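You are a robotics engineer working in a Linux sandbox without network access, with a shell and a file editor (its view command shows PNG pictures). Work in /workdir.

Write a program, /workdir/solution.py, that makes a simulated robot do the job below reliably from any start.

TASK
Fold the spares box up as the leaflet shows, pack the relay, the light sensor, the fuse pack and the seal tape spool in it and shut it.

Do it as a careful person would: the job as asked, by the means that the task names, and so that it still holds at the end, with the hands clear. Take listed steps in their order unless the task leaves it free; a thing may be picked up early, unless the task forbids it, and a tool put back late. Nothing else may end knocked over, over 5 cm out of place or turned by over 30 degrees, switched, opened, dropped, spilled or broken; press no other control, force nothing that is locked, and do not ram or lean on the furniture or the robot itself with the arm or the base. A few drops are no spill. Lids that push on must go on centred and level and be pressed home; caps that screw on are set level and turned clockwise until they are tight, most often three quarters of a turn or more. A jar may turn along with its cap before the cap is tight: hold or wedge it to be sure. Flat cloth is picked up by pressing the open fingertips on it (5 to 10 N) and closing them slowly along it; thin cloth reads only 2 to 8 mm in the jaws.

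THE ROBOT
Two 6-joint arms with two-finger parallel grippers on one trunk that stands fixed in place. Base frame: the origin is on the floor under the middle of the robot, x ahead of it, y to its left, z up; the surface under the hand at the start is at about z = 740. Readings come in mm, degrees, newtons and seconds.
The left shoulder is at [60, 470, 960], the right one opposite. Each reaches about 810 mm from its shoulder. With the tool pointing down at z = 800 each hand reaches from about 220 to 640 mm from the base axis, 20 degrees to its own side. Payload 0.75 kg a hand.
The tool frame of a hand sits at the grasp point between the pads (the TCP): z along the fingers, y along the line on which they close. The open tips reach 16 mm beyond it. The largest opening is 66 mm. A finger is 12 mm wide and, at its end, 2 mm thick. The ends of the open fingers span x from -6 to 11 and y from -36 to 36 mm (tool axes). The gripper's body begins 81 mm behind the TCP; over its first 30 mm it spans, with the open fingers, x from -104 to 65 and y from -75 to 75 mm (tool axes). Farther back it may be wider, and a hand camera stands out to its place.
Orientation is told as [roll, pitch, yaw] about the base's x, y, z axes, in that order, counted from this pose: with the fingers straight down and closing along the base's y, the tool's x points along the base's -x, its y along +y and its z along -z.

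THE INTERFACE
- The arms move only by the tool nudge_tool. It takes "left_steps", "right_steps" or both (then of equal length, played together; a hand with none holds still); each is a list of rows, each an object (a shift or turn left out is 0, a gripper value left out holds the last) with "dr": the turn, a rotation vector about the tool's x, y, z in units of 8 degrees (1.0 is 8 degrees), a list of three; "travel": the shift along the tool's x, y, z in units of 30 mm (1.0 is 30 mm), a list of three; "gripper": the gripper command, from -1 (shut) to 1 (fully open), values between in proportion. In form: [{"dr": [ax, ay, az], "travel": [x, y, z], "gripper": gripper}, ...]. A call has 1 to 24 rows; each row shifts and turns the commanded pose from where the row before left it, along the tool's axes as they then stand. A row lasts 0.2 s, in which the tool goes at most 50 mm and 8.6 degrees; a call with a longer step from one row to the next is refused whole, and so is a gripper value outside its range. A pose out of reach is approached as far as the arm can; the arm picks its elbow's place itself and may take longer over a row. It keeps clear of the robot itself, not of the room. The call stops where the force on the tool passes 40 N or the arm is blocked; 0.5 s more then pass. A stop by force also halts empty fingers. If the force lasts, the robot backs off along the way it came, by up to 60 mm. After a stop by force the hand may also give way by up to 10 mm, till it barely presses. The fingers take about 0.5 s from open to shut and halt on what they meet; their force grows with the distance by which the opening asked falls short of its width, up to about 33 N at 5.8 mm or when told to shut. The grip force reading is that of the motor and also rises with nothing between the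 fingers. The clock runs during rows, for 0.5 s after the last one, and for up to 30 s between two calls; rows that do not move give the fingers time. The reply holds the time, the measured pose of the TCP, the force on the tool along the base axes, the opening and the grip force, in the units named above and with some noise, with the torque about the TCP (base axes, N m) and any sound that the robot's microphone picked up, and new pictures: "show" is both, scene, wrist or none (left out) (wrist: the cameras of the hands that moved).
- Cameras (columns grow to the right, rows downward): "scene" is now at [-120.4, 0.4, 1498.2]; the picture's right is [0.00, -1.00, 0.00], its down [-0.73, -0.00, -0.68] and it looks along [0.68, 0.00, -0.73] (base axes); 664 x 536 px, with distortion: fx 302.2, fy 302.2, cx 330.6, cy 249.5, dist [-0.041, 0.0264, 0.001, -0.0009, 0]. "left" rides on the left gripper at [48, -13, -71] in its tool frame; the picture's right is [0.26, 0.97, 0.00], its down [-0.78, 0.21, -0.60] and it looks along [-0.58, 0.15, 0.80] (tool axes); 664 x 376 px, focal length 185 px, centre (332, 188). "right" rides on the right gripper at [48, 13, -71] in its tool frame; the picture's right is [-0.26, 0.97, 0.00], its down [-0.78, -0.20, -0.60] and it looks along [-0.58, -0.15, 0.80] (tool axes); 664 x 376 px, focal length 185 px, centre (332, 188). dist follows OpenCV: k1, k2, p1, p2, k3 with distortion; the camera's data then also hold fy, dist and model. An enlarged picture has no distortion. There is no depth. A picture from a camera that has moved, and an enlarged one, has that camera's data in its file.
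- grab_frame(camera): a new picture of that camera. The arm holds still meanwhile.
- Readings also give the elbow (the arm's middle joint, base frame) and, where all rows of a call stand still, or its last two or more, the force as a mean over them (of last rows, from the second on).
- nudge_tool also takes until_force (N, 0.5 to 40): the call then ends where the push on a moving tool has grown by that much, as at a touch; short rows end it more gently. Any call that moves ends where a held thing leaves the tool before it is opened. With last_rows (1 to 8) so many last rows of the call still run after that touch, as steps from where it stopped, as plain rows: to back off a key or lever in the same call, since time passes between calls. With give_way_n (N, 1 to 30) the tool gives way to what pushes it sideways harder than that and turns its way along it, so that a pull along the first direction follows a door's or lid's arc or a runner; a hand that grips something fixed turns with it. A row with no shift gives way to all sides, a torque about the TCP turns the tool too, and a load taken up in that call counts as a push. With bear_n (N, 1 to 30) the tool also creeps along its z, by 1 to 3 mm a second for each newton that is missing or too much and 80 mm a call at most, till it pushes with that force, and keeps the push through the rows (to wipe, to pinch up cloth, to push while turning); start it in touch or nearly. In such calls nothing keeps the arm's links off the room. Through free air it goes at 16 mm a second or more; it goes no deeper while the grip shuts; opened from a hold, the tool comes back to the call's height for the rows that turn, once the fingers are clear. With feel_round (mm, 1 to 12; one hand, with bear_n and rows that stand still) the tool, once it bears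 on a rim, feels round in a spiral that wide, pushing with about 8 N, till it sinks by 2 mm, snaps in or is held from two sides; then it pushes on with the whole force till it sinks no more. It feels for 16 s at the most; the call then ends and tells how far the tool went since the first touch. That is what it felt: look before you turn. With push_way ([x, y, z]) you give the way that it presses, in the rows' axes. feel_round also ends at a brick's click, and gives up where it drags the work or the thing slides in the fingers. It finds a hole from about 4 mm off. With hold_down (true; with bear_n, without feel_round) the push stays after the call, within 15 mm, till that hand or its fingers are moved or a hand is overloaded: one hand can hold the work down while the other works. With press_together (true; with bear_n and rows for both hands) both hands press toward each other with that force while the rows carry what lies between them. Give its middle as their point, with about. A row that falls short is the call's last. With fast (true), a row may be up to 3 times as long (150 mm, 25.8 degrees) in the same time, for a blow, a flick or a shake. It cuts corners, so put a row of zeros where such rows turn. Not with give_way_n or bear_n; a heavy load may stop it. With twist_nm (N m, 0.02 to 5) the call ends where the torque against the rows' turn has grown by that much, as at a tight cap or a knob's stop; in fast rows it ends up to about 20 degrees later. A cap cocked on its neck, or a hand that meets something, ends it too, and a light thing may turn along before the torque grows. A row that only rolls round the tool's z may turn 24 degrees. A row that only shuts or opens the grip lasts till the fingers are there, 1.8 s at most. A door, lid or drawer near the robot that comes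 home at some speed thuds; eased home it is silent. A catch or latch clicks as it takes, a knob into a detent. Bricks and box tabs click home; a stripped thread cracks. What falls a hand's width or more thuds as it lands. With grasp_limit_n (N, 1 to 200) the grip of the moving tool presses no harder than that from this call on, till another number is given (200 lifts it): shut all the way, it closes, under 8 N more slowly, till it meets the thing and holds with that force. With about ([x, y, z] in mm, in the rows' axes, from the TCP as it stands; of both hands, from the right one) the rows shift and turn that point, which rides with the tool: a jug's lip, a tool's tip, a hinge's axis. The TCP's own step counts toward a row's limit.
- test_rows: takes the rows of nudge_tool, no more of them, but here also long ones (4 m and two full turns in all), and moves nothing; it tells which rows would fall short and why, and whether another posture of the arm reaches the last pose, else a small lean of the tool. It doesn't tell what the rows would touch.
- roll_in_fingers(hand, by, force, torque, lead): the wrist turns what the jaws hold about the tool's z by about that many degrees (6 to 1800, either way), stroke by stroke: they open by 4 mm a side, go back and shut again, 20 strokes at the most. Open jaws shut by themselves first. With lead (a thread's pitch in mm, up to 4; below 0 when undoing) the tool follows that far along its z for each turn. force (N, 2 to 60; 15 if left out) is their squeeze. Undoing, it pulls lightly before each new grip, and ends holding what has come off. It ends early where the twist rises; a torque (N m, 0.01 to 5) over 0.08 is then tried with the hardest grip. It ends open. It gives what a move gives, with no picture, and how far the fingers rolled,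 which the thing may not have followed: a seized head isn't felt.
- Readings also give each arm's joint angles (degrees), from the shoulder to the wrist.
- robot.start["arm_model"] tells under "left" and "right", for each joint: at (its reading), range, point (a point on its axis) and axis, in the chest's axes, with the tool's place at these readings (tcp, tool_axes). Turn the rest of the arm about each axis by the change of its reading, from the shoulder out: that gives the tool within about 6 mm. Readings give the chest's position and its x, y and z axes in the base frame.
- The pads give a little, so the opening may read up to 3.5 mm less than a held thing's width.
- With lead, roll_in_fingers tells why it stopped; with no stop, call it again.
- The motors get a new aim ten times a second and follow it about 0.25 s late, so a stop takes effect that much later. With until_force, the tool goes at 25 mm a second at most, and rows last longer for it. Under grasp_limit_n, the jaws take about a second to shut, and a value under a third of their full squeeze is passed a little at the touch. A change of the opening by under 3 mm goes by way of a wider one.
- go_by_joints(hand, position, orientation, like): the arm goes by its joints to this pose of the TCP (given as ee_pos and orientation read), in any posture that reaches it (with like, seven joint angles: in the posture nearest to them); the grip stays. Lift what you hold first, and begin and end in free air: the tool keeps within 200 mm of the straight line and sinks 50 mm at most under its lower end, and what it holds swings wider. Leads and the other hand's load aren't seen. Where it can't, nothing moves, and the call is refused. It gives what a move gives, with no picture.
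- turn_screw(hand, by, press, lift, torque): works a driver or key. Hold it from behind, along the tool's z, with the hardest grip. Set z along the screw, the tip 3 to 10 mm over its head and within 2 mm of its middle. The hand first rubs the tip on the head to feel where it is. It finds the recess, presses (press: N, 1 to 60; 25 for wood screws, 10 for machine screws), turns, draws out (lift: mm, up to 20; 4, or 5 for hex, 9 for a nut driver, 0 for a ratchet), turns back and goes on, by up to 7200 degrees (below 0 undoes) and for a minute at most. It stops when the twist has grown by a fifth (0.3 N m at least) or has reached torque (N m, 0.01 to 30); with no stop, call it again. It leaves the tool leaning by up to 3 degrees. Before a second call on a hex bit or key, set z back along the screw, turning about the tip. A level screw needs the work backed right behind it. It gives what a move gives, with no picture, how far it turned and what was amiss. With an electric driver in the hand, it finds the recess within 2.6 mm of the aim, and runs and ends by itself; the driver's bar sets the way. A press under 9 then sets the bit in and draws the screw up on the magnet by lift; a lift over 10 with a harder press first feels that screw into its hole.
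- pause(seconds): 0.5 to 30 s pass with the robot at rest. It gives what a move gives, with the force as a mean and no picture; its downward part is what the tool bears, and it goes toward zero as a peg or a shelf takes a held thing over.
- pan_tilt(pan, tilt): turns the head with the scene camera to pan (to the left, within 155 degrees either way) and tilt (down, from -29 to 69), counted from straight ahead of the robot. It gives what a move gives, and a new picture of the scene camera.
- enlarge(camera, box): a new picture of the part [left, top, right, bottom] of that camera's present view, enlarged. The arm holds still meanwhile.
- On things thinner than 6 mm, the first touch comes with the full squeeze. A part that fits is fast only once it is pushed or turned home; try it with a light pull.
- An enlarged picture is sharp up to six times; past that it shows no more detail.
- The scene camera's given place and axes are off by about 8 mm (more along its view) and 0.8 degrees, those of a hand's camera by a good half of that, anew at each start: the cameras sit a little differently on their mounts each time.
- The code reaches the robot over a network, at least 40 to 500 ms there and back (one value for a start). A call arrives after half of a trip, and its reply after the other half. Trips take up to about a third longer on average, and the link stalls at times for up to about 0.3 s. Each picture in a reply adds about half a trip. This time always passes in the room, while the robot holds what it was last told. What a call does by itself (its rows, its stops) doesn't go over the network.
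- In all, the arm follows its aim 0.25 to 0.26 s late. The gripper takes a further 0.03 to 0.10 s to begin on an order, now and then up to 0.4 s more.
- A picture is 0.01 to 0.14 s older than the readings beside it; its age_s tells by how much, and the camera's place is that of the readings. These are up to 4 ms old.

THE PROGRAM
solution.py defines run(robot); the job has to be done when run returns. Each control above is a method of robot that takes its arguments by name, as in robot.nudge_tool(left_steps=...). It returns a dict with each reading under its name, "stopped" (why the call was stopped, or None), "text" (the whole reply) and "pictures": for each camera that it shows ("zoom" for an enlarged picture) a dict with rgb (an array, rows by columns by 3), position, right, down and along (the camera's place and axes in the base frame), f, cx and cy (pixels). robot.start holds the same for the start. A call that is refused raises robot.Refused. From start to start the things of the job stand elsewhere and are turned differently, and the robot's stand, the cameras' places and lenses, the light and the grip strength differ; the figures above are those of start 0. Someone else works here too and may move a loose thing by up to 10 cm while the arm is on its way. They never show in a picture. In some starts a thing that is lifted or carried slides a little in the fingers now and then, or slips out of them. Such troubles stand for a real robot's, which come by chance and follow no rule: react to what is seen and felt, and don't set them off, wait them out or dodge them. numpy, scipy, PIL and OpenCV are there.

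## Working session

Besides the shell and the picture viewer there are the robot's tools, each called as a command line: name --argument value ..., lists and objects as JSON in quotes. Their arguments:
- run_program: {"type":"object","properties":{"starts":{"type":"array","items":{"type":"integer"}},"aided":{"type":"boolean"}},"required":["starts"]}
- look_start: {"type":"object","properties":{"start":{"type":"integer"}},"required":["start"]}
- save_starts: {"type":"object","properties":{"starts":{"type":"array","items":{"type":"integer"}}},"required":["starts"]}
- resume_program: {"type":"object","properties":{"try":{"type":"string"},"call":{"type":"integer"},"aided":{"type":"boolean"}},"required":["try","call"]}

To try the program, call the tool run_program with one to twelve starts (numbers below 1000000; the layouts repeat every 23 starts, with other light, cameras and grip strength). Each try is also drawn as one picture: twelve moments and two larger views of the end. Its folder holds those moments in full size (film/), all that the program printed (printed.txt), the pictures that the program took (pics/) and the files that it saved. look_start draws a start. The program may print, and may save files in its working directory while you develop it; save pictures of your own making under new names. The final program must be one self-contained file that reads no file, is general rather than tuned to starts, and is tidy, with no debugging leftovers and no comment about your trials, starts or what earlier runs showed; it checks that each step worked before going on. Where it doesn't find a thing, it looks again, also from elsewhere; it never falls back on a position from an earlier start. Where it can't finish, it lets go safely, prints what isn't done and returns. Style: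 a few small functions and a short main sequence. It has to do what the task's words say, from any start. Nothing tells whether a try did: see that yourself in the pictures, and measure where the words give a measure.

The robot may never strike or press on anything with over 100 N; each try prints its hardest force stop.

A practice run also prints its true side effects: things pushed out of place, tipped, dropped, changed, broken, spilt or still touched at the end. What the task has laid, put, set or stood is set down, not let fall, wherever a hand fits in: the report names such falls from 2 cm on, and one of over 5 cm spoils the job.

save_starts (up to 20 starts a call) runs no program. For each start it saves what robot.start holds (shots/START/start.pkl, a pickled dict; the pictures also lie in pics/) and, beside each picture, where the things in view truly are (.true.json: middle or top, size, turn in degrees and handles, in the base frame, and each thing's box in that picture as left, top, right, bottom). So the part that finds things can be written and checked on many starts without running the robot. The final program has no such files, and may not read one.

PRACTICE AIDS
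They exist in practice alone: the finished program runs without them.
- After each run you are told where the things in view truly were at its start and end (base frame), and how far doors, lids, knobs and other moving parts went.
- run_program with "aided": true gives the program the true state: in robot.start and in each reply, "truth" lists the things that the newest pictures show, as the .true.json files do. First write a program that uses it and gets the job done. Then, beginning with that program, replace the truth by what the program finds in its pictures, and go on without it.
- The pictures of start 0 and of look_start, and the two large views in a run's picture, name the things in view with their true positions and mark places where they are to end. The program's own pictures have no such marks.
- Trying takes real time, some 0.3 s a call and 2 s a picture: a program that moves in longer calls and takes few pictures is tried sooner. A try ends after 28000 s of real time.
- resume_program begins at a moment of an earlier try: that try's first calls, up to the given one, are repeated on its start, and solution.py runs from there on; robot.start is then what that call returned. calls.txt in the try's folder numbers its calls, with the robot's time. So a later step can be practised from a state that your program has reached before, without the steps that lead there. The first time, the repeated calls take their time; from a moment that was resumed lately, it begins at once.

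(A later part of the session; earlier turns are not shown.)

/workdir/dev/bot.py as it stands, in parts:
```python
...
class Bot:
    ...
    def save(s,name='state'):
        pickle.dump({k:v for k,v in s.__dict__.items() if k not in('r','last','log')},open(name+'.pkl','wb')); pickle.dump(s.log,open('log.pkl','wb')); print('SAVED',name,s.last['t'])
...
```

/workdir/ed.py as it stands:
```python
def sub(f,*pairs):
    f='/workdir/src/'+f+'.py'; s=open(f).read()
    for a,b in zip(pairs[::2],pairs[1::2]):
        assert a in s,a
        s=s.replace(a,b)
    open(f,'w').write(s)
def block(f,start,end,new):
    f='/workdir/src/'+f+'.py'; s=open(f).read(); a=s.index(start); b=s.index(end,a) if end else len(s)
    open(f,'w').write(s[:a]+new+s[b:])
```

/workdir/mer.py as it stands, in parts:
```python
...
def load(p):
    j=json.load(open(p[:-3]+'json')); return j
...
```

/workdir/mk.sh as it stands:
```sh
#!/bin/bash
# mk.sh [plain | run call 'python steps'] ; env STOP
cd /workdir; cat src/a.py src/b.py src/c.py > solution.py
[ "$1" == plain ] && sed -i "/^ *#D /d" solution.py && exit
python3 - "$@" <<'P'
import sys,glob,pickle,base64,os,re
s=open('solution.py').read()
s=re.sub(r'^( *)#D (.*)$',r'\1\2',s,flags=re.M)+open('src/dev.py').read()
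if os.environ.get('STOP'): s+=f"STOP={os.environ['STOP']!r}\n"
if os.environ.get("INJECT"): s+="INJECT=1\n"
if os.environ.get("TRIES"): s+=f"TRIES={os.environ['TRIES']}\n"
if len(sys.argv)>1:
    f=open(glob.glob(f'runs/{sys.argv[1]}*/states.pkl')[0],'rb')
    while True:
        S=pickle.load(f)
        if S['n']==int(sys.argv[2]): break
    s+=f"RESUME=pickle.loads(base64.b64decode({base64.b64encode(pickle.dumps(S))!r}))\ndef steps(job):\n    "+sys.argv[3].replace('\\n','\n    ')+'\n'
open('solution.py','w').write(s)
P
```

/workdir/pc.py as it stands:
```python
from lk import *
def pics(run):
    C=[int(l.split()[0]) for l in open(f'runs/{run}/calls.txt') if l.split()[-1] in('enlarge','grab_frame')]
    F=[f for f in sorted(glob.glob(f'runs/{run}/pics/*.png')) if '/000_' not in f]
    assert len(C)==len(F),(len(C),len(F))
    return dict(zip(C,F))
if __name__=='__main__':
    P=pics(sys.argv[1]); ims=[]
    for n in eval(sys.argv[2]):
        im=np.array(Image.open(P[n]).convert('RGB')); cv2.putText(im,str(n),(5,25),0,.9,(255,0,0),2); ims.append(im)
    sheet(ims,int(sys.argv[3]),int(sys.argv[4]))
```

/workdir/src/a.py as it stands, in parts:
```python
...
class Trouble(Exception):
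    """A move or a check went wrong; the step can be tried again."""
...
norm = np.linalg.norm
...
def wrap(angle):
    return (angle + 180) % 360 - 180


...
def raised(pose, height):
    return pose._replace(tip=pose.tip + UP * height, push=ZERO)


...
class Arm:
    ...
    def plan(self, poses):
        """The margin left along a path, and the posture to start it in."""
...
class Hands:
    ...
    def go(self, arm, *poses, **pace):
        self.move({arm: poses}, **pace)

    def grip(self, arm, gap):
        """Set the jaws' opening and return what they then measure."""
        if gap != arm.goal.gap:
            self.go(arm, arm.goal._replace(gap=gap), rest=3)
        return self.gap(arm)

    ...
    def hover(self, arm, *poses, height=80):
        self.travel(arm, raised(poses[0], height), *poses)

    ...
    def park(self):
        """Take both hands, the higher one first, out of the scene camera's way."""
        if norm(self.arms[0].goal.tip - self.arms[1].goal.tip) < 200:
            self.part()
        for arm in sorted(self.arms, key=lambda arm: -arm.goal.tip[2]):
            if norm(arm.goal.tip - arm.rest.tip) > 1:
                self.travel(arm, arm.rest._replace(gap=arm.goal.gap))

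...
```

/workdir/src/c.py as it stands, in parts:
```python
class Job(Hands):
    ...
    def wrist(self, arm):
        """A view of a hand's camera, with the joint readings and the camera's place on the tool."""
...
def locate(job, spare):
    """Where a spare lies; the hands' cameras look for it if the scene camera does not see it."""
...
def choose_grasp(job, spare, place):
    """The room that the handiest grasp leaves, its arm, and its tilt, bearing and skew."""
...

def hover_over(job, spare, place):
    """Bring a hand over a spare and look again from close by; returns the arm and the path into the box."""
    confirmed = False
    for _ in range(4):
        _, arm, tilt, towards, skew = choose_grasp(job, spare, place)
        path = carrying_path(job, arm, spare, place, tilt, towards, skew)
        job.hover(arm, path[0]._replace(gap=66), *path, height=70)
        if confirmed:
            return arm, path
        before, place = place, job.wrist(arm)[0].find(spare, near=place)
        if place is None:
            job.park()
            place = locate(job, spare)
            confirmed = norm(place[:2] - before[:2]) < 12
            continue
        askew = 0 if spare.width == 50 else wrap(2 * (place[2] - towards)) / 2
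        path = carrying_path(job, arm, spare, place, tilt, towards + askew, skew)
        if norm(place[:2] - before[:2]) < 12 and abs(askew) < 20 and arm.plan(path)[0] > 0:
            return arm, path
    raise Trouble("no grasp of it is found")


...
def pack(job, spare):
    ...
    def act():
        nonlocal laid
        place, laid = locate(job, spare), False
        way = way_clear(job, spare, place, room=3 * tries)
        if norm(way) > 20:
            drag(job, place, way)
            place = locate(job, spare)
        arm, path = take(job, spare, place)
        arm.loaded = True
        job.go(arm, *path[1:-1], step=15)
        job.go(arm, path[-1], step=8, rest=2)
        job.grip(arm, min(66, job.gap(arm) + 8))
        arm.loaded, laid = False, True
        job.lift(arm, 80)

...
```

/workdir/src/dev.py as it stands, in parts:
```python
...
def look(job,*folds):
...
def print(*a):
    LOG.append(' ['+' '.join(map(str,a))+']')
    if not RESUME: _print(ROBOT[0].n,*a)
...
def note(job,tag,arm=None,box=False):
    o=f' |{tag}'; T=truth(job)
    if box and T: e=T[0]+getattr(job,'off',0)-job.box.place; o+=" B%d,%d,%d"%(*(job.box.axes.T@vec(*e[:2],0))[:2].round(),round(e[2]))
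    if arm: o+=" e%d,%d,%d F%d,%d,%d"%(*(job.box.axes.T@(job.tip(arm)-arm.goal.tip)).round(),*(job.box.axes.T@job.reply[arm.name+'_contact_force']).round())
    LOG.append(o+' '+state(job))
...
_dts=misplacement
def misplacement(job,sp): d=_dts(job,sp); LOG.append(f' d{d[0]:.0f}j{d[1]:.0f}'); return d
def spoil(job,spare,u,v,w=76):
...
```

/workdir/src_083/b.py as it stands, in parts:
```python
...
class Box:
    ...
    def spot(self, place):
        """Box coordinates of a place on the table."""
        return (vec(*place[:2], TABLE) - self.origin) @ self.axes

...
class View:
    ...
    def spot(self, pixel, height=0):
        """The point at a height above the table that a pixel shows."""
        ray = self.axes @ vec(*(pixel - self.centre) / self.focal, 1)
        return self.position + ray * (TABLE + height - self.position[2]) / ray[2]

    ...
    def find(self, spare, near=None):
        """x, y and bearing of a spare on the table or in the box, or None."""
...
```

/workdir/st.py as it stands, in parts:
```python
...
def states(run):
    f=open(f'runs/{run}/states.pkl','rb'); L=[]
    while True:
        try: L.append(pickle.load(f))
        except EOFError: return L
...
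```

View /workdir/pics/m_ends.png

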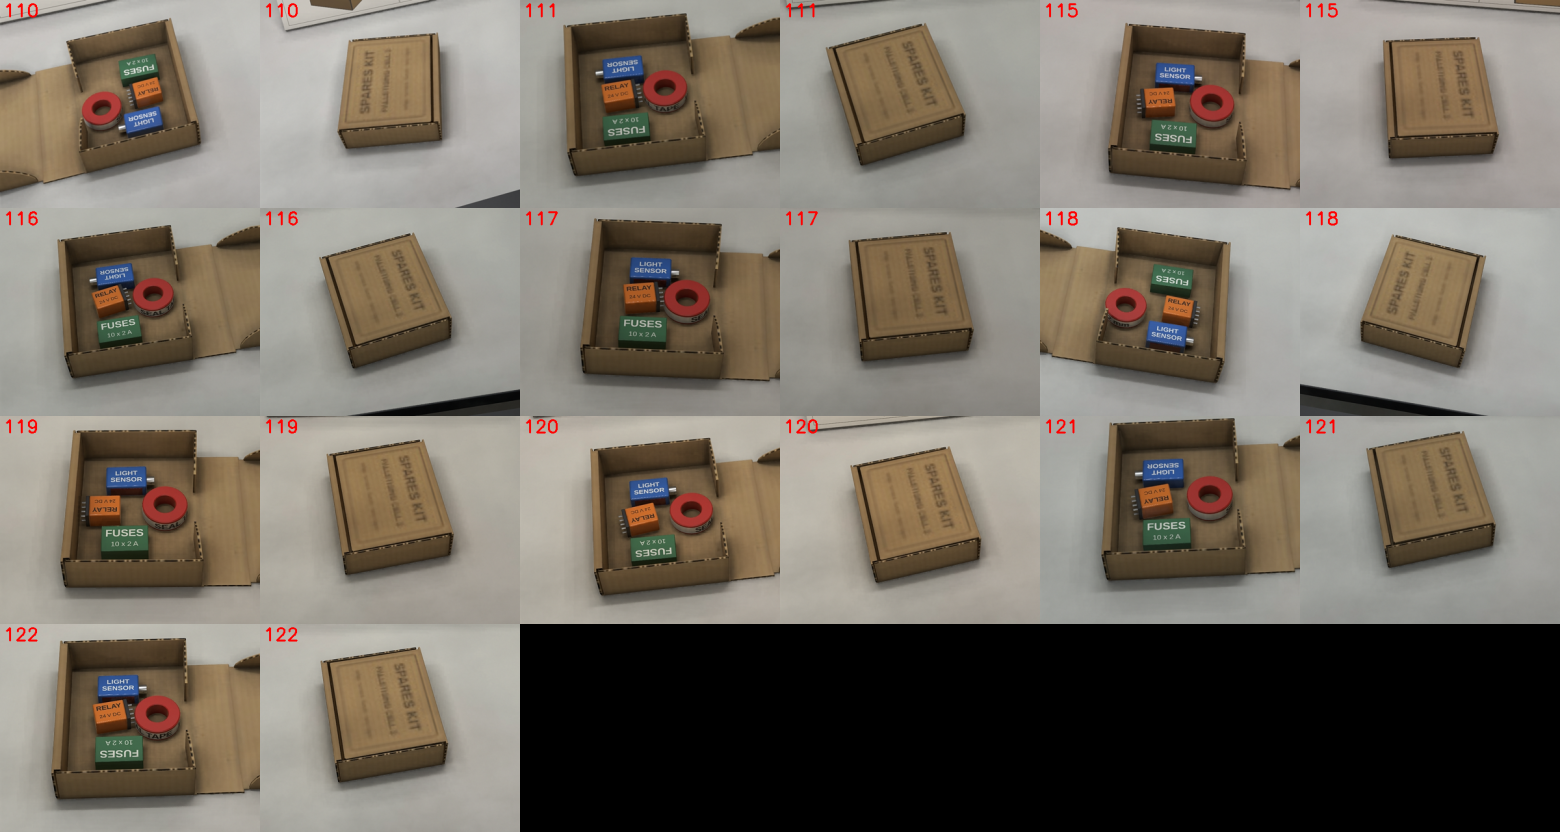

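```bash
cd /workdir && python3 pc.py 093_start119 "[290,291,294,303,304,305,309,312,315,318,324,328]" 4 390 && cp pics/m.png pics/m119.png; for r in 093_start116 092_start101; do awk '$1>=282 && $1<=335' runs/$r/calls.txt | awk '{printf "%s:%s ",$1,substr($4,1,5)}'; echo; done
```

```text
282:nudge 283:nudge 284:go_by 285:go_by 286:enlar 287:enlar 288:go_by 289:pause 290:grab_ 291:nudge 292:nudge 293:nudge 294:nudge 295:nudge 296:nudge 297:nudge 298:go_by 299:enlar 300:enlar 301:enlar 302:go_by 303:nudge 304:pause 305:grab_ 306:nudge 307:nudge 308:nudge 309:go_by 310:go_by 311:enlar 312:enlar 313:enlar 314:go_by 315:nudge 316:pause 317:grab_ 318:nudge 319:nudge 320:nudge 321:nudge 322:nudge 323:nudge 324:nudge 325:go_by 326:enlar 327:enlar 328:enlar 329:go_by 330:nudge 331:pause 332:grab_ 333:nudge 334:nudge 335:nudge 
282:go_by 283:go_by 284:enlar 285:enlar 286:go_by 287:pause 288:grab_ 289:nudge 290:nudge 291:nudge 292:nudge 293:nudge 294:nudge 295:nudge 296:go_by 297:enlar 298:enlar 299:enlar 300:go_by 301:nudge 302:pause 303:grab_ 304:nudge 305:nudge 306:nudge 307:nudge 308:nudge 309:nudge 310:nudge 311:go_by 312:enlar 313:enlar 314:enlar 315:go_by 316:nudge 317:pause 318:grab_ 319:nudge 320:nudge 321:nudge 322:nudge 323:go_by 324:go_by 325:enlar 326:enlar 327:enlar 328:go_by 329:nudge 330:pause 331:grab_ 332:nudge 333:nudge 334:nudge 335:nudge 
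```

View /workdir/pics/m119.png

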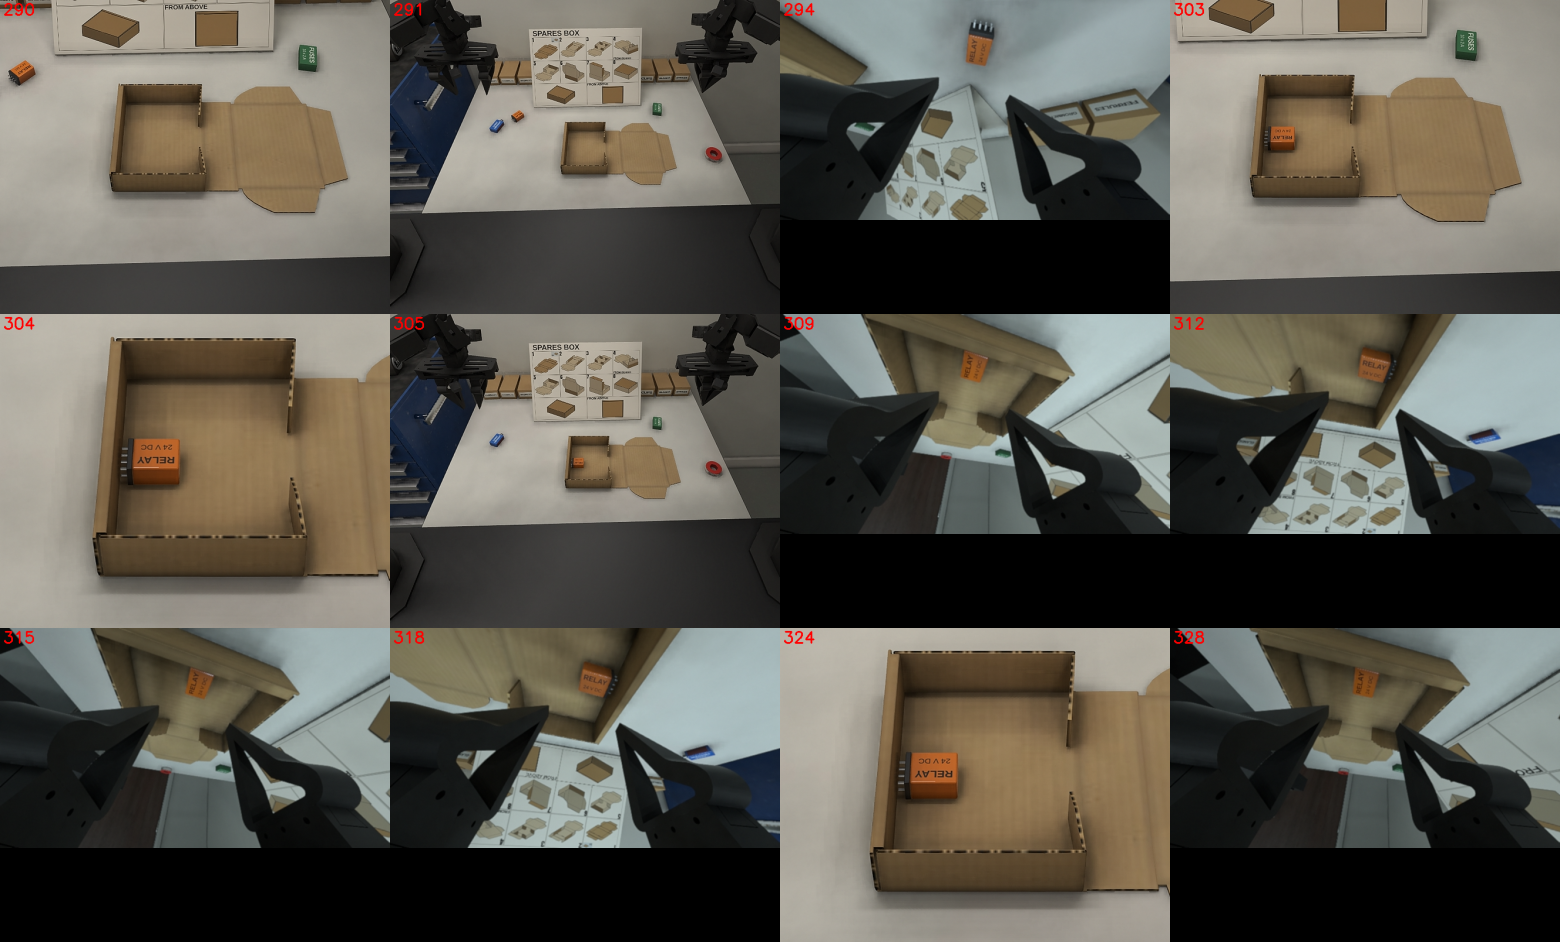

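```bash
cd /workdir && python3 pc.py 093_start116 "[301,305,313,317]" 4 390 && cp pics/m.png pics/a.png; python3 pc.py 092_start101 "[314,318,327,331]" 4 390 && python3 -c "
from PIL import Image
a=Image.open('pics/a.png');b=Image.open('pics/m.png');c=Image.new('RGB',(a.width,a.height+b.height));c.paste(a,(0,0));c.paste(b,(0,a.height));c.save('pics/m.png')"
```

```text
(no output)
```

View /workdir/pics/m.png

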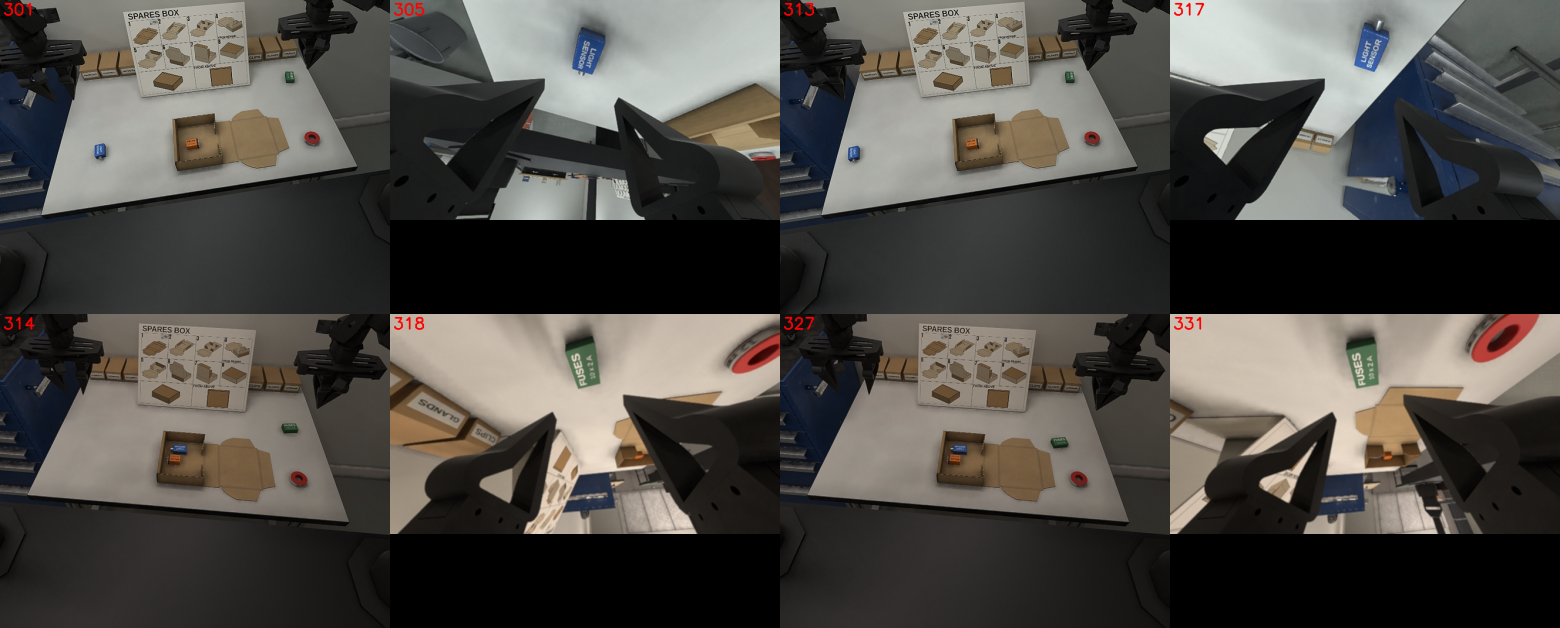

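```bash
cd /workdir && cp -r src src_093 && python3 - <<'P'
from ed import *
block('c','def hover_over(','def misplacement(','''def alike(spare, a, b):
    """Whether two sightings of a spare agree."""
    return norm(a[:2] - b[:2]) < 12 and (spare.width == 50 or abs(wrap(2 * (a[2] - b[2]))) < 40)


def hover_over(job, spare, place):
    """Bring a hand over a spare and look again till two sightings agree; returns the arm and its path()."""
    seen = []
    for _ in range(4):
        _, arm, tilt, towards, skew = choose_grasp(job, spare, place)
        path = partial(carrying_path, job, arm, spare, place, tilt, towards, skew)
        job.hover(arm, path()[0]._replace(gap=66), *path(), height=70)
        if any(alike(spare, place, other) for other in seen):
            return arm, path
        seen.append(place)
        place = job.wrist(arm)[0].find(spare, near=place)
        if place is None:
            job.park()
            place = locate(job, spare)
        elif alike(spare, place, seen[-1]):
            askew = 0 if spare.width == 50 else wrap(2 * (place[2] - towards)) / 2
            path = partial(carrying_path, job, arm, spare, place, tilt, towards + askew, skew)
            if arm.plan(path())[0] > 0:
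                return arm, path
    raise Trouble("no grasp of it is found")


def take(job, spare, place):
    """Grip a spare; returns the arm and its path() into the box."""
    gap = min(66, spare.width + 18) if norm(job.box.spot(place)) < 110 else 66
    arm, path = hover_over(job, spare, place)
    pick = path()[0]._replace(gap=gap)
    job.go(arm, raised(pick, 60), pick)
    if job.grip(arm, 0) < 15:
        raise Trouble("the jaws have missed it")
    return arm, path


''')
sub('c','''        job.go(arm, *path[1:-1], step=15)
        job.go(arm, path[-1], step=8, rest=2)
''','''        job.go(arm, *path()[1:-1], step=15)
        job.look()
        job.go(arm, *path()[-2:], step=8, rest=2)
''')
P
grep -n "take\b\|hover_over\|def look\|_look\|moved" src/dev.py; grep -h "packing relay" runs/091_start78/log.txt | cut -c1-200; python3 - <<'P'
import pickle
f=open('/workdir/runs/091_start78/states.pkl','rb')
L=[]
try:
    while True: L.append(pickle.load(f)['n'])
except EOFError: print(L)
P
```

```text
28:_look=Job.look
29:def look(job,*folds):
30:    b0=job.box; d=_look(job,*folds); T=truth(job); b=job.box; o=''
36:    if d>4: o+=f' moved{d:.0f}'
37:    if d>35 and hasattr(job,'off'): print('moved',round(d))
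81:    place=locate(job,spare); arm,path=take(job,spare,place); end=path[-2]._replace(tip=path[-2].tip+job.box.axes@(vec(u,v,0)-vec(*slot(job,spare),0)))
85:_take=take
86:def take(job,spare,place): r=_take(job,spare,place); LOG.append(f' take{job.box.spot(r[1][0].tip)[:2]}g{job.gap(r[0]):.0f}'); return r
313 packing relay: take[ 46.6 -284. ]g26 [moved 80] ERR[-2. 1. -0.2] moved80 d83j71 [packing the relay: not yet]
[58, 94, 94, 137, 160, 182, 207, 230, 250, 313, 328, 357, 372, 387, 402, 402, 446, 479, 508, 522, 540, 569]
```

```bash
cd /workdir && sed -i 's/r\[1\]\[0\]\.tip/r[1]()[0].tip/' src/dev.py && ./mk.sh 091_start78 313 'job.station = *job.station[:2], 25\npack(job, SPARES[0])' && tail -3 solution.py | cut -c1-100
```

```text
def steps(job):
    job.station = *job.station[:2], 25
    pack(job, SPARES[0])
```

resume_program --try "091_start78" --call 313 --aided true

```text
start 78: the program ran to its end; ended at 667 s after 15 calls; force stops 1, the hardest at 40 N; side effects: none; picture: runs/094_start78/film.png
truly, at the start (base frame, mm): spares box middle [469.0, 86.0, 741.0], turned 149.0 degrees; relay middle [366.0, 324.0, 750.0], turned 112.0 degrees; spares box inside top [468.0, 84.0, 743.0], turned 149.0 degrees; light sensor middle [654.0, 343.0, 749.0], turned 145.0 degrees; fuse pack middle [595.0, -365.0, 749.0], turned -83.0 degrees; seal tape spool middle [375.0, -349.0, 748.0], turned 9.0 degrees; spares box lid flap middle [329.0, -148.0, 741.0], turned to 0.0 degrees (shut 90.0, open 0.0); spares box lid middle [374.0, -74.0, 741.0], turned to 0.0 degrees (shut 90.0, open 0.0); spares box right lid wing middle [286.0, -25.0, 741.0], turned to 0.0 degrees (shut 90.0, open 0.0); spares box right side middle [374.0,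 143.0, 741.0], turned to 0.0 degrees (shut 90.0, open 0.0); spares box right front ear middle [425.0, 226.0, 741.0], turned to -0.0 degrees (shut 90.0, open 0.0); spares box left lid wing middle [458.0, -128.0, 741.0], turned to 0.0 degrees (shut 90.0, open 0.0); spares box back wall middle [420.0, 4.0, 741.0], turned to -0.0 degrees (shut 90.0, open 0.0); spares box right back ear middle [326.0, 61.0, 741.0], turned to 0.0 degrees (shut 90.0, open 0.0); spares box front wall middle [519.0, 168.0, 741.0], turned to -0.0 degrees (shut 90.0, open 0.0); spares box wall top middle [533.0, 192.0, 741.0], turned to -0.0 degrees (shut 90.0, open 0.0)
truly, at the end (base frame, mm): spares box middle [415.0, 24.0, 741.0], turned -179.0 degrees; relay middle [414.0, 54.0, 753.0], turned 91.0 degrees; spares box inside top [415.0, 22.0, 743.0], turned -179.0 degrees; light sensor middle [654.0, 343.0, 749.0], turned 145.0 degrees; fuse pack middle [595.0, -365.0, 749.0], turned -83.0 degrees; seal tape spool middle [375.0, -349.0, 748.0], turned 9.0 degrees; spares box wall top middle [414.0, 93.0, 789.0], turned to 93.4 degrees (shut 90.0, open 0.0); spares box lid flap middle [418.0, -248.0, 742.0], turned to 0.0 degrees (shut 90.0, open 0.0); spares box right lid wing middle [317.0, -166.0, 742.0], turned to 0.1 degrees (shut 90.0, open 0.0); spares box front wall middle [414.0, 96.0, 766.0], turned to 89.4 degrees (shut 90.0, open 0.0); spares box inner wall middle [415.0, 89.0, 765.0], turned to 85.8 degrees (shut 90.0, open 0.0); spares box lid middle [417.0, -162.0, 742.0], turned to -0.0 degrees (shut 90.0, open 0.0); spares box right back ear middle [357.0, -42.0, 765.0], turned to 96.7 degrees (shut 90.0, open 0.0); spares box right side middle [329.0, 23.0, 766.0],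 turned to 91.1 degrees (shut 90.0, open 0.0); spares box back wall middle [416.0, -72.0, 742.0], turned to 0.0 degrees (shut 90.0, open 0.0); spares box left lid wing middle [518.0, -164.0, 742.0], turned to 0.1 degrees (shut 90.0, open 0.0)
truly, parts that move: spares box lid flap turns from 90 (shut) to 0 (open) degrees: 0 at the start, 0 to 0 on the way, 0 at the end; spares box lid turns from 90 (shut) to 0 (open) degrees: 0 at the start, -0.1 to 0.1 on the way, -0 at the end; spares box right lid wing turns from 90 (shut) to 0 (open) degrees: 0 at the start, 0 to 0.1 on the way, 0.1 at the end; spares box right side turns from 90 (shut) to 0 (open) degrees: 0 at the start, 0 to 160.3 on the way, 91.1 at the end; spares box right front ear turns from 90 (shut) to 0 (open) degrees: -0 at the start, -76.9 to 167.2 on the way, 89.6 at the end; spares box left lid wing turns from 90 (shut) to 0 (open) degrees: 0 at the start, 0 to 0.1 on the way, 0.1 at the end; spares box back wall turns from 90 (shut) to 0 (open) degrees: -0 at the start, -0.8 to 0.4 on the way, 0 at the end; spares box right back ear turns from 90 (shut) to 0 (open) degrees: 0 at the start, -76.9 to 164.6 on the way, 96.7 at the end
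313 packing relay: take[ 46.6 -284.2]g26 moved4 ERR[-2. 0.9 0.1] d8j-5
328 calls 665 s
```

```bash
cd /workdir && ./mk.sh 091_start78 313 'global take\nt0=take; S=iter([(0,70,0),(60,0,10),(-50,-50,-10),(0,-90,0)]+[(0,0,0)]*20)\ndef take(job,spare,place):\n    r=t0(job,spare,place); job.box=Box(job.box.place+next(S),job.box.angles); return r\npack_spares(job)' && tail -7 solution.py | cut -c1-120
```

```text
RESUME=pickle.loads(base64.b64decode(b'gASV7QsAAAAAAAB9lCiMAW6UTTkBjAR3aGF0lIwRcGFja2luZyB0aGUgcmVsYXmUjANqb2KUfZQojAZjb
def steps(job):
    global take
    t0=take; S=iter([(0,70,0),(60,0,10),(-50,-50,-10),(0,-90,0)]+[(0,0,0)]*20)
    def take(job,spare,place):
        r=t0(job,spare,place); job.box=Box(job.box.place+next(S),job.box.angles); return r
    pack_spares(job)
```

resume_program --try "091_start78" --call 313 --aided true

```text
start 78: the program ran to its end; ended at 778 s after 65 calls; force stops 0; side effects: none; picture: runs/095_start78/film.png
truly, at the start (base frame, mm): spares box middle [469.0, 86.0, 741.0], turned 149.0 degrees; relay middle [366.0, 324.0, 750.0], turned 112.0 degrees; spares box inside top [468.0, 84.0, 743.0], turned 149.0 degrees; light sensor middle [654.0, 343.0, 749.0], turned 145.0 degrees; fuse pack middle [595.0, -365.0, 749.0], turned -83.0 degrees; seal tape spool middle [375.0, -349.0, 748.0], turned 9.0 degrees; spares box lid flap middle [329.0, -148.0, 741.0], turned to 0.0 degrees (shut 90.0, open 0.0); spares box lid middle [374.0, -74.0, 741.0], turned to 0.0 degrees (shut 90.0, open 0.0); spares box right lid wing middle [286.0, -25.0, 741.0], turned to 0.0 degrees (shut 90.0, open 0.0); spares box right side middle [374.0, 143.0, 741.0], turned to 0.0 degrees (shut 90.0, open 0.0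); spares box right front ear middle [425.0, 226.0, 741.0], turned to -0.0 degrees (shut 90.0, open 0.0); spares box left lid wing middle [458.0, -128.0, 741.0], turned to 0.0 degrees (shut 90.0, open 0.0); spares box back wall middle [420.0, 4.0, 741.0], turned to -0.0 degrees (shut 90.0, open 0.0); spares box right back ear middle [326.0, 61.0, 741.0], turned to 0.0 degrees (shut 90.0, open 0.0); spares box front wall middle [519.0, 168.0, 741.0], turned to -0.0 degrees (shut 90.0, open 0.0); spares box wall top middle [533.0, 192.0, 741.0], turned to -0.0 degrees (shut 90.0, open 0.0)
truly, at the end (base frame, mm): spares box middle [414.0, 25.0, 741.0], turned 180.0 degrees; relay middle [414.0, 57.0, 753.0], turned 94.0 degrees; spares box inside top [414.0, 24.0, 743.0], turned 180.0 degrees; light sensor middle [457.0, 41.0, 752.0], turned 91.0 degrees; fuse pack middle [369.0, 34.0, 752.0], turned -90.0 degrees; seal tape spool middle [420.0, -8.0, 751.0], turned 40.0 degrees; spares box wall top middle [414.0, 94.0, 789.0], turned to 93.2 degrees (shut 90.0, open 0.0); spares box lid flap middle [413.0, -247.0, 742.0], turned to 0.0 degrees (shut 90.0, open 0.0); spares box right lid wing middle [313.0, -164.0, 742.0], turned to 0.1 degrees (shut 90.0, open 0.0); spares box right front ear middle [356.0, 94.0, 766.0], turned to 89.6 degrees (shut 90.0, open 0.0); spares box lid middle [413.0, -161.0, 742.0], turned to -0.1 degrees (shut 90.0, open 0.0); spares box front wall middle [414.0, 97.0, 766.0], turned to 89.4 degrees (shut 90.0, open 0.0); spares box inner wall middle [414.0, 90.0, 765.0], turned to 85.9 degrees (shut 90.0, open 0.0); spares box right back ear middle [354.0, -40.0, 766.0], turned to 96.7 degrees (shut 90.0, open 0.0); spares box right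 side middle [327.0, 25.0, 766.0], turned to 89.5 degrees (shut 90.0, open 0.0); spares box back wall middle [413.0, -71.0, 742.0], turned to 0.0 degrees (shut 90.0, open 0.0)
truly, parts that move: spares box lid flap turns from 90 (shut) to 0 (open) degrees: 0 at the start, 0 to 0 on the way, 0 at the end; spares box lid turns from 90 (shut) to 0 (open) degrees: 0 at the start, -0.1 to 0.1 on the way, -0.1 at the end; spares box right lid wing turns from 90 (shut) to 0 (open) degrees: 0 at the start, 0 to 0.1 on the way, 0.1 at the end; spares box right side turns from 90 (shut) to 0 (open) degrees: 0 at the start, 0 to 91.1 on the way, 89.5 at the end; spares box right front ear turns from 90 (shut) to 0 (open) degrees: -0 at the start, -0 to 89.6 on the way, 89.6 at the end; spares box left lid wing turns from 90 (shut) to 0 (open) degrees: 0 at the start, 0 to 0.1 on the way, 0.1 at the end; spares box back wall turns from 90 (shut) to 0 (open) degrees: -0 at the start, -0.1 to 0.1 on the way, 0 at the end; spares box right back ear turns from 90 (shut) to 0 (open) degrees: 0 at the start, 0 to 96.7 on the way, 96.7 at the end
313 packing relay: take[ 46.3 -283.9]g26 [moved 72] moved72 d8j-4
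328 packing light sensor: take[-250.9 -311.9]g29 [moved 95] moved95 d1j-14
345 packing fuse pack: take[-174.8 383.8]g31 [moved 97] moved97 moved4 d6j-13
362 packing seal tape spool: take[ 38.2 371.5]g48 [moved 90] moved90 d2j-14
378 calls 776 s
```

```bash
cd /workdir && ls runs | tail -4 && diff src_093/c.py src/c.py; diff src_093/a.py src/a.py; diff src_093/b.py src/b.py; tail -3 solution.py | cut -c1-100
```

```text
093_start121
093_start122
094_start78
095_start78
627a628,632
> def alike(spare, a, b):
>     """Whether two sightings of a spare agree."""
>     return norm(a[:2] - b[:2]) < 12 and (spare.width == 50 or abs(wrap(2 * (a[2] - b[2]))) < 40)
> 
> 
629,630c634,635
<     """Bring a hand over a spare and look again from close by; returns the arm and the path into the box."""
<     confirmed = False
---
>     """Bring a hand over a spare and look again till two sightings agree; returns the arm and its path()."""
>     seen = []
633,635c638,640
<         path = carrying_path(job, arm, spare, place, tilt, towards, skew)
<         job.hover(arm, path[0]._replace(gap=66), *path, height=70)
<         if confirmed:
---
>         path = partial(carrying_path, job, arm, spare, place, tilt, towards, skew)
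>         job.hover(arm, path()[0]._replace(gap=66), *path(), height=70)
>         if any(alike(spare, place, other) for other in seen):
637c642,643
<         before, place = place, job.wrist(arm)[0].find(spare, near=place)
---
>         seen.append(place)
>         place = job.wrist(arm)[0].find(spare, near=place)
641,646c647,651
<             confirmed = norm(place[:2] - before[:2]) < 12
<             continue
<         askew = 0 if spare.width == 50 else wrap(2 * (place[2] - towards)) / 2
<         path = carrying_path(job, arm, spare, place, tilt, towards + askew, skew)
<         if norm(place[:2] - before[:2]) < 12 and abs(askew) < 20 and arm.plan(path)[0] > 0:
<             return arm, path
---
>         elif alike(spare, place, seen[-1]):
>             askew = 0 if spare.width == 50 else wrap(2 * (place[2] - towards)) / 2
>             path = partial(carrying_path, job, arm, spare, place, tilt, towards + askew, skew)
>             if arm.plan(path())[0] > 0:
>                 return arm, path
651c656
<     """Grip a spare; returns the arm and the path into the box."""
---
>     """Grip a spare; returns the arm and its path() into the box."""
654c659,660
<     job.go(arm, raised(path[0], 60)._replace(gap=gap), path[0]._replace(gap=gap))
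---
>     pick = path()[0]._replace(gap=gap)
>     job.go(arm, raised(pick, 60), pick)
683,684c689,691
<         job.go(arm, *path[1:-1], step=15)
<         job.go(arm, path[-1], step=8, rest=2)
---
>         job.go(arm, *path()[1:-1], step=15)
>         job.look()
>         job.go(arm, *path()[-2:], step=8, rest=2)
    def take(job,spare,place):
        r=t0(job,spare,place); job.box=Box(job.box.place+next(S),job.box.angles); return r
    pack_spares(job)
```

```bash
cd /workdir && sed -n 78,87p src/dev.py | cut -c1-260
```

```text
_dts=misplacement
def misplacement(job,sp): d=_dts(job,sp); LOG.append(f' d{d[0]:.0f}j{d[1]:.0f}'); return d
def spoil(job,spare,u,v,w=76):
    place=locate(job,spare); arm,path=take(job,spare,place); end=path[-2]._replace(tip=path[-2].tip+job.box.axes@(vec(u,v,0)-vec(*slot(job,spare),0)))
    job.go(arm,*path[1:-2],end,step=15); job.go(arm,raised(end,w-76)); job.grip(arm,min(66,job.gap(arm)+10)); job.lift(arm,40); job.park(); job.look(); print('spoilt',spare.name,job.box.spot(locate(job,spare)))
_drag=drag
def drag(job,place,way): _drag(job,place,way); LOG.append(f' drag{job.box.spot(place)[:2]}by{(way@job.box.axes)[:2]}')
_take=take
def take(job,spare,place): r=_take(job,spare,place); LOG.append(f' take{job.box.spot(r[1]()[0].tip)[:2]}g{job.gap(r[0]):.0f}'); return r
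TRIES=0; STOP=None; RESUME=None
```

```bash
cd /workdir && sed -i 's/arm,path=take(job,spare,place); end=/arm,path=take(job,spare,place); path=path(); end=/' src/dev.py && ./mk.sh 091_start78 313 'job.station = *job.station[:2], 25\nfor u,v in (5,-30),(-20,-34):\n    spoil(job,SPARES[0],u,v,10); pack(job,SPARES[0])' && tail -4 solution.py | cut -c1-120
```

```text
def steps(job):
    job.station = *job.station[:2], 25
    for u,v in (5,-30),(-20,-34):
        spoil(job,SPARES[0],u,v,10); pack(job,SPARES[0])
```

resume_program --try "091_start78" --call 313 --aided true

```text
start 78: the program ran to its end; ended at 763 s after 69 calls; force stops 0; side effects: none; picture: runs/096_start78/film.png
truly, at the start (base frame, mm): spares box middle [469.0, 86.0, 741.0], turned 149.0 degrees; relay middle [366.0, 324.0, 750.0], turned 112.0 degrees; spares box inside top [468.0, 84.0, 743.0], turned 149.0 degrees; light sensor middle [654.0, 343.0, 749.0], turned 145.0 degrees; fuse pack middle [595.0, -365.0, 749.0], turned -83.0 degrees; seal tape spool middle [375.0, -349.0, 748.0], turned 9.0 degrees; spares box lid flap middle [329.0, -148.0, 741.0], turned to 0.0 degrees (shut 90.0, open 0.0); spares box lid middle [374.0, -74.0, 741.0], turned to 0.0 degrees (shut 90.0, open 0.0); spares box right lid wing middle [286.0, -25.0, 741.0], turned to 0.0 degrees (shut 90.0, open 0.0); spares box right side middle [374.0, 143.0, 741.0], turned to 0.0 degrees (shut 90.0, open 0.0); spares box right front ear middle [425.0, 226.0, 741.0], turned to -0.0 degrees (shut 90.0, open 0.0); spares box left lid wing middle [458.0, -128.0, 741.0], turned to 0.0 degrees (shut 90.0, open 0.0); spares box back wall middle [420.0, 4.0, 741.0], turned to -0.0 degrees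 (shut 90.0, open 0.0); spares box right back ear middle [326.0, 61.0, 741.0], turned to 0.0 degrees (shut 90.0, open 0.0); spares box front wall middle [519.0, 168.0, 741.0], turned to -0.0 degrees (shut 90.0, open 0.0); spares box wall top middle [533.0, 192.0, 741.0], turned to -0.0 degrees (shut 90.0, open 0.0)
truly, at the end (base frame, mm): spares box middle [413.0, 33.0, 741.0], turned -179.0 degrees; relay middle [412.0, 57.0, 753.0], turned 92.0 degrees; spares box inside top [413.0, 31.0, 743.0], turned -179.0 degrees; light sensor middle [654.0, 343.0, 749.0], turned 145.0 degrees; fuse pack middle [595.0, -365.0, 749.0], turned -83.0 degrees; seal tape spool middle [375.0, -349.0, 748.0], turned 9.0 degrees; spares box wall top middle [411.0, 101.0, 789.0], turned to 93.3 degrees (shut 90.0, open 0.0); spares box lid flap middle [419.0, -239.0, 742.0], turned to 0.0 degrees (shut 90.0, open 0.0); spares box front wall middle [411.0, 105.0, 766.0], turned to 89.4 degrees (shut 90.0, open 0.0); spares box right lid wing middle [317.0, -159.0, 742.0], turned to 0.1 degrees (shut 90.0, open 0.0); spares box inner wall middle [411.0, 98.0, 765.0], turned to 85.8 degrees (shut 90.0, open 0.0); spares box lid middle [417.0, -153.0, 742.0], turned to 0.0 degrees (shut 90.0, open 0.0); spares box right side middle [327.0, 31.0, 766.0], turned to 91.1 degrees (shut 90.0, open 0.0); spares box right back ear middle [355.0, -34.0, 765.0], turned to 96.6 degrees (shut 90.0, open 0.0); spares box back wall middle [415.0, -63.0, 741.0], turned to 0.0 degrees (shut 90.0, open 0.0); spares box left lid wing middle [517.0, -154.0, 742.0], turned to 0.1 degrees (shut 90.0, open 0.0)
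truly, parts that move: spares box lid flap turns from 90 (shut) to 0 (open) degrees: 0 at the start, 0 to 0 on the way, 0 at the end; spares box lid turns from 90 (shut) to 0 (open) degrees: 0 at the start, 0 to 0.1 on the way, 0 at the end; spares box right lid wing turns from 90 (shut) to 0 (open) degrees: 0 at the start, 0 to 0.1 on the way, 0.1 at the end; spares box right side turns from 90 (shut) to 0 (open) degrees: 0 at the start, 0 to 91.1 on the way, 91.1 at the end; spares box right front ear turns from 90 (shut) to 0 (open) degrees: -0 at the start, -0 to -0 on the way, -0 at the end; spares box left lid wing turns from 90 (shut) to 0 (open) degrees: 0 at the start, 0 to 0.1 on the way, 0.1 at the end; spares box back wall turns from 90 (shut) to 0 (open) degrees: -0 at the start, -0.2 to -0 on the way, 0 at the end; spares box right back ear turns from 90 (shut) to 0 (open) degrees: 0 at the start, 0 to 96.7 on the way, 96.6 at the end
take[ 46.3 -284.3]g26 moved5 [spoilt relay [ 0. -38.1 0. ]]
326 packing relay: take[ 1.8 -33. ]g26 moved5 d3j-10 take[ -2.8 -16.4]g26 [spoilt relay [-24.6 -35.7 0. ]]
363 packing relay: take[-22.2 -29.9]g26 ERR[-2.8 0.6 0.9] d4j-11
382 calls 760 s
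```

```bash
cd /workdir && ./mk.sh plain && awk 'length>118{print FILENAME": "FNR": "length}' solution.py; grep -c "#D\|note(\|RESUME\|pickle\|open(" solution.py; python3 -c "import solution" && cp solution.py sol_plain_2.py && md5sum solution.py
```

```text
0
f88a5505f2f4e3d94c3508e3fb5fb7a7  solution.py
```

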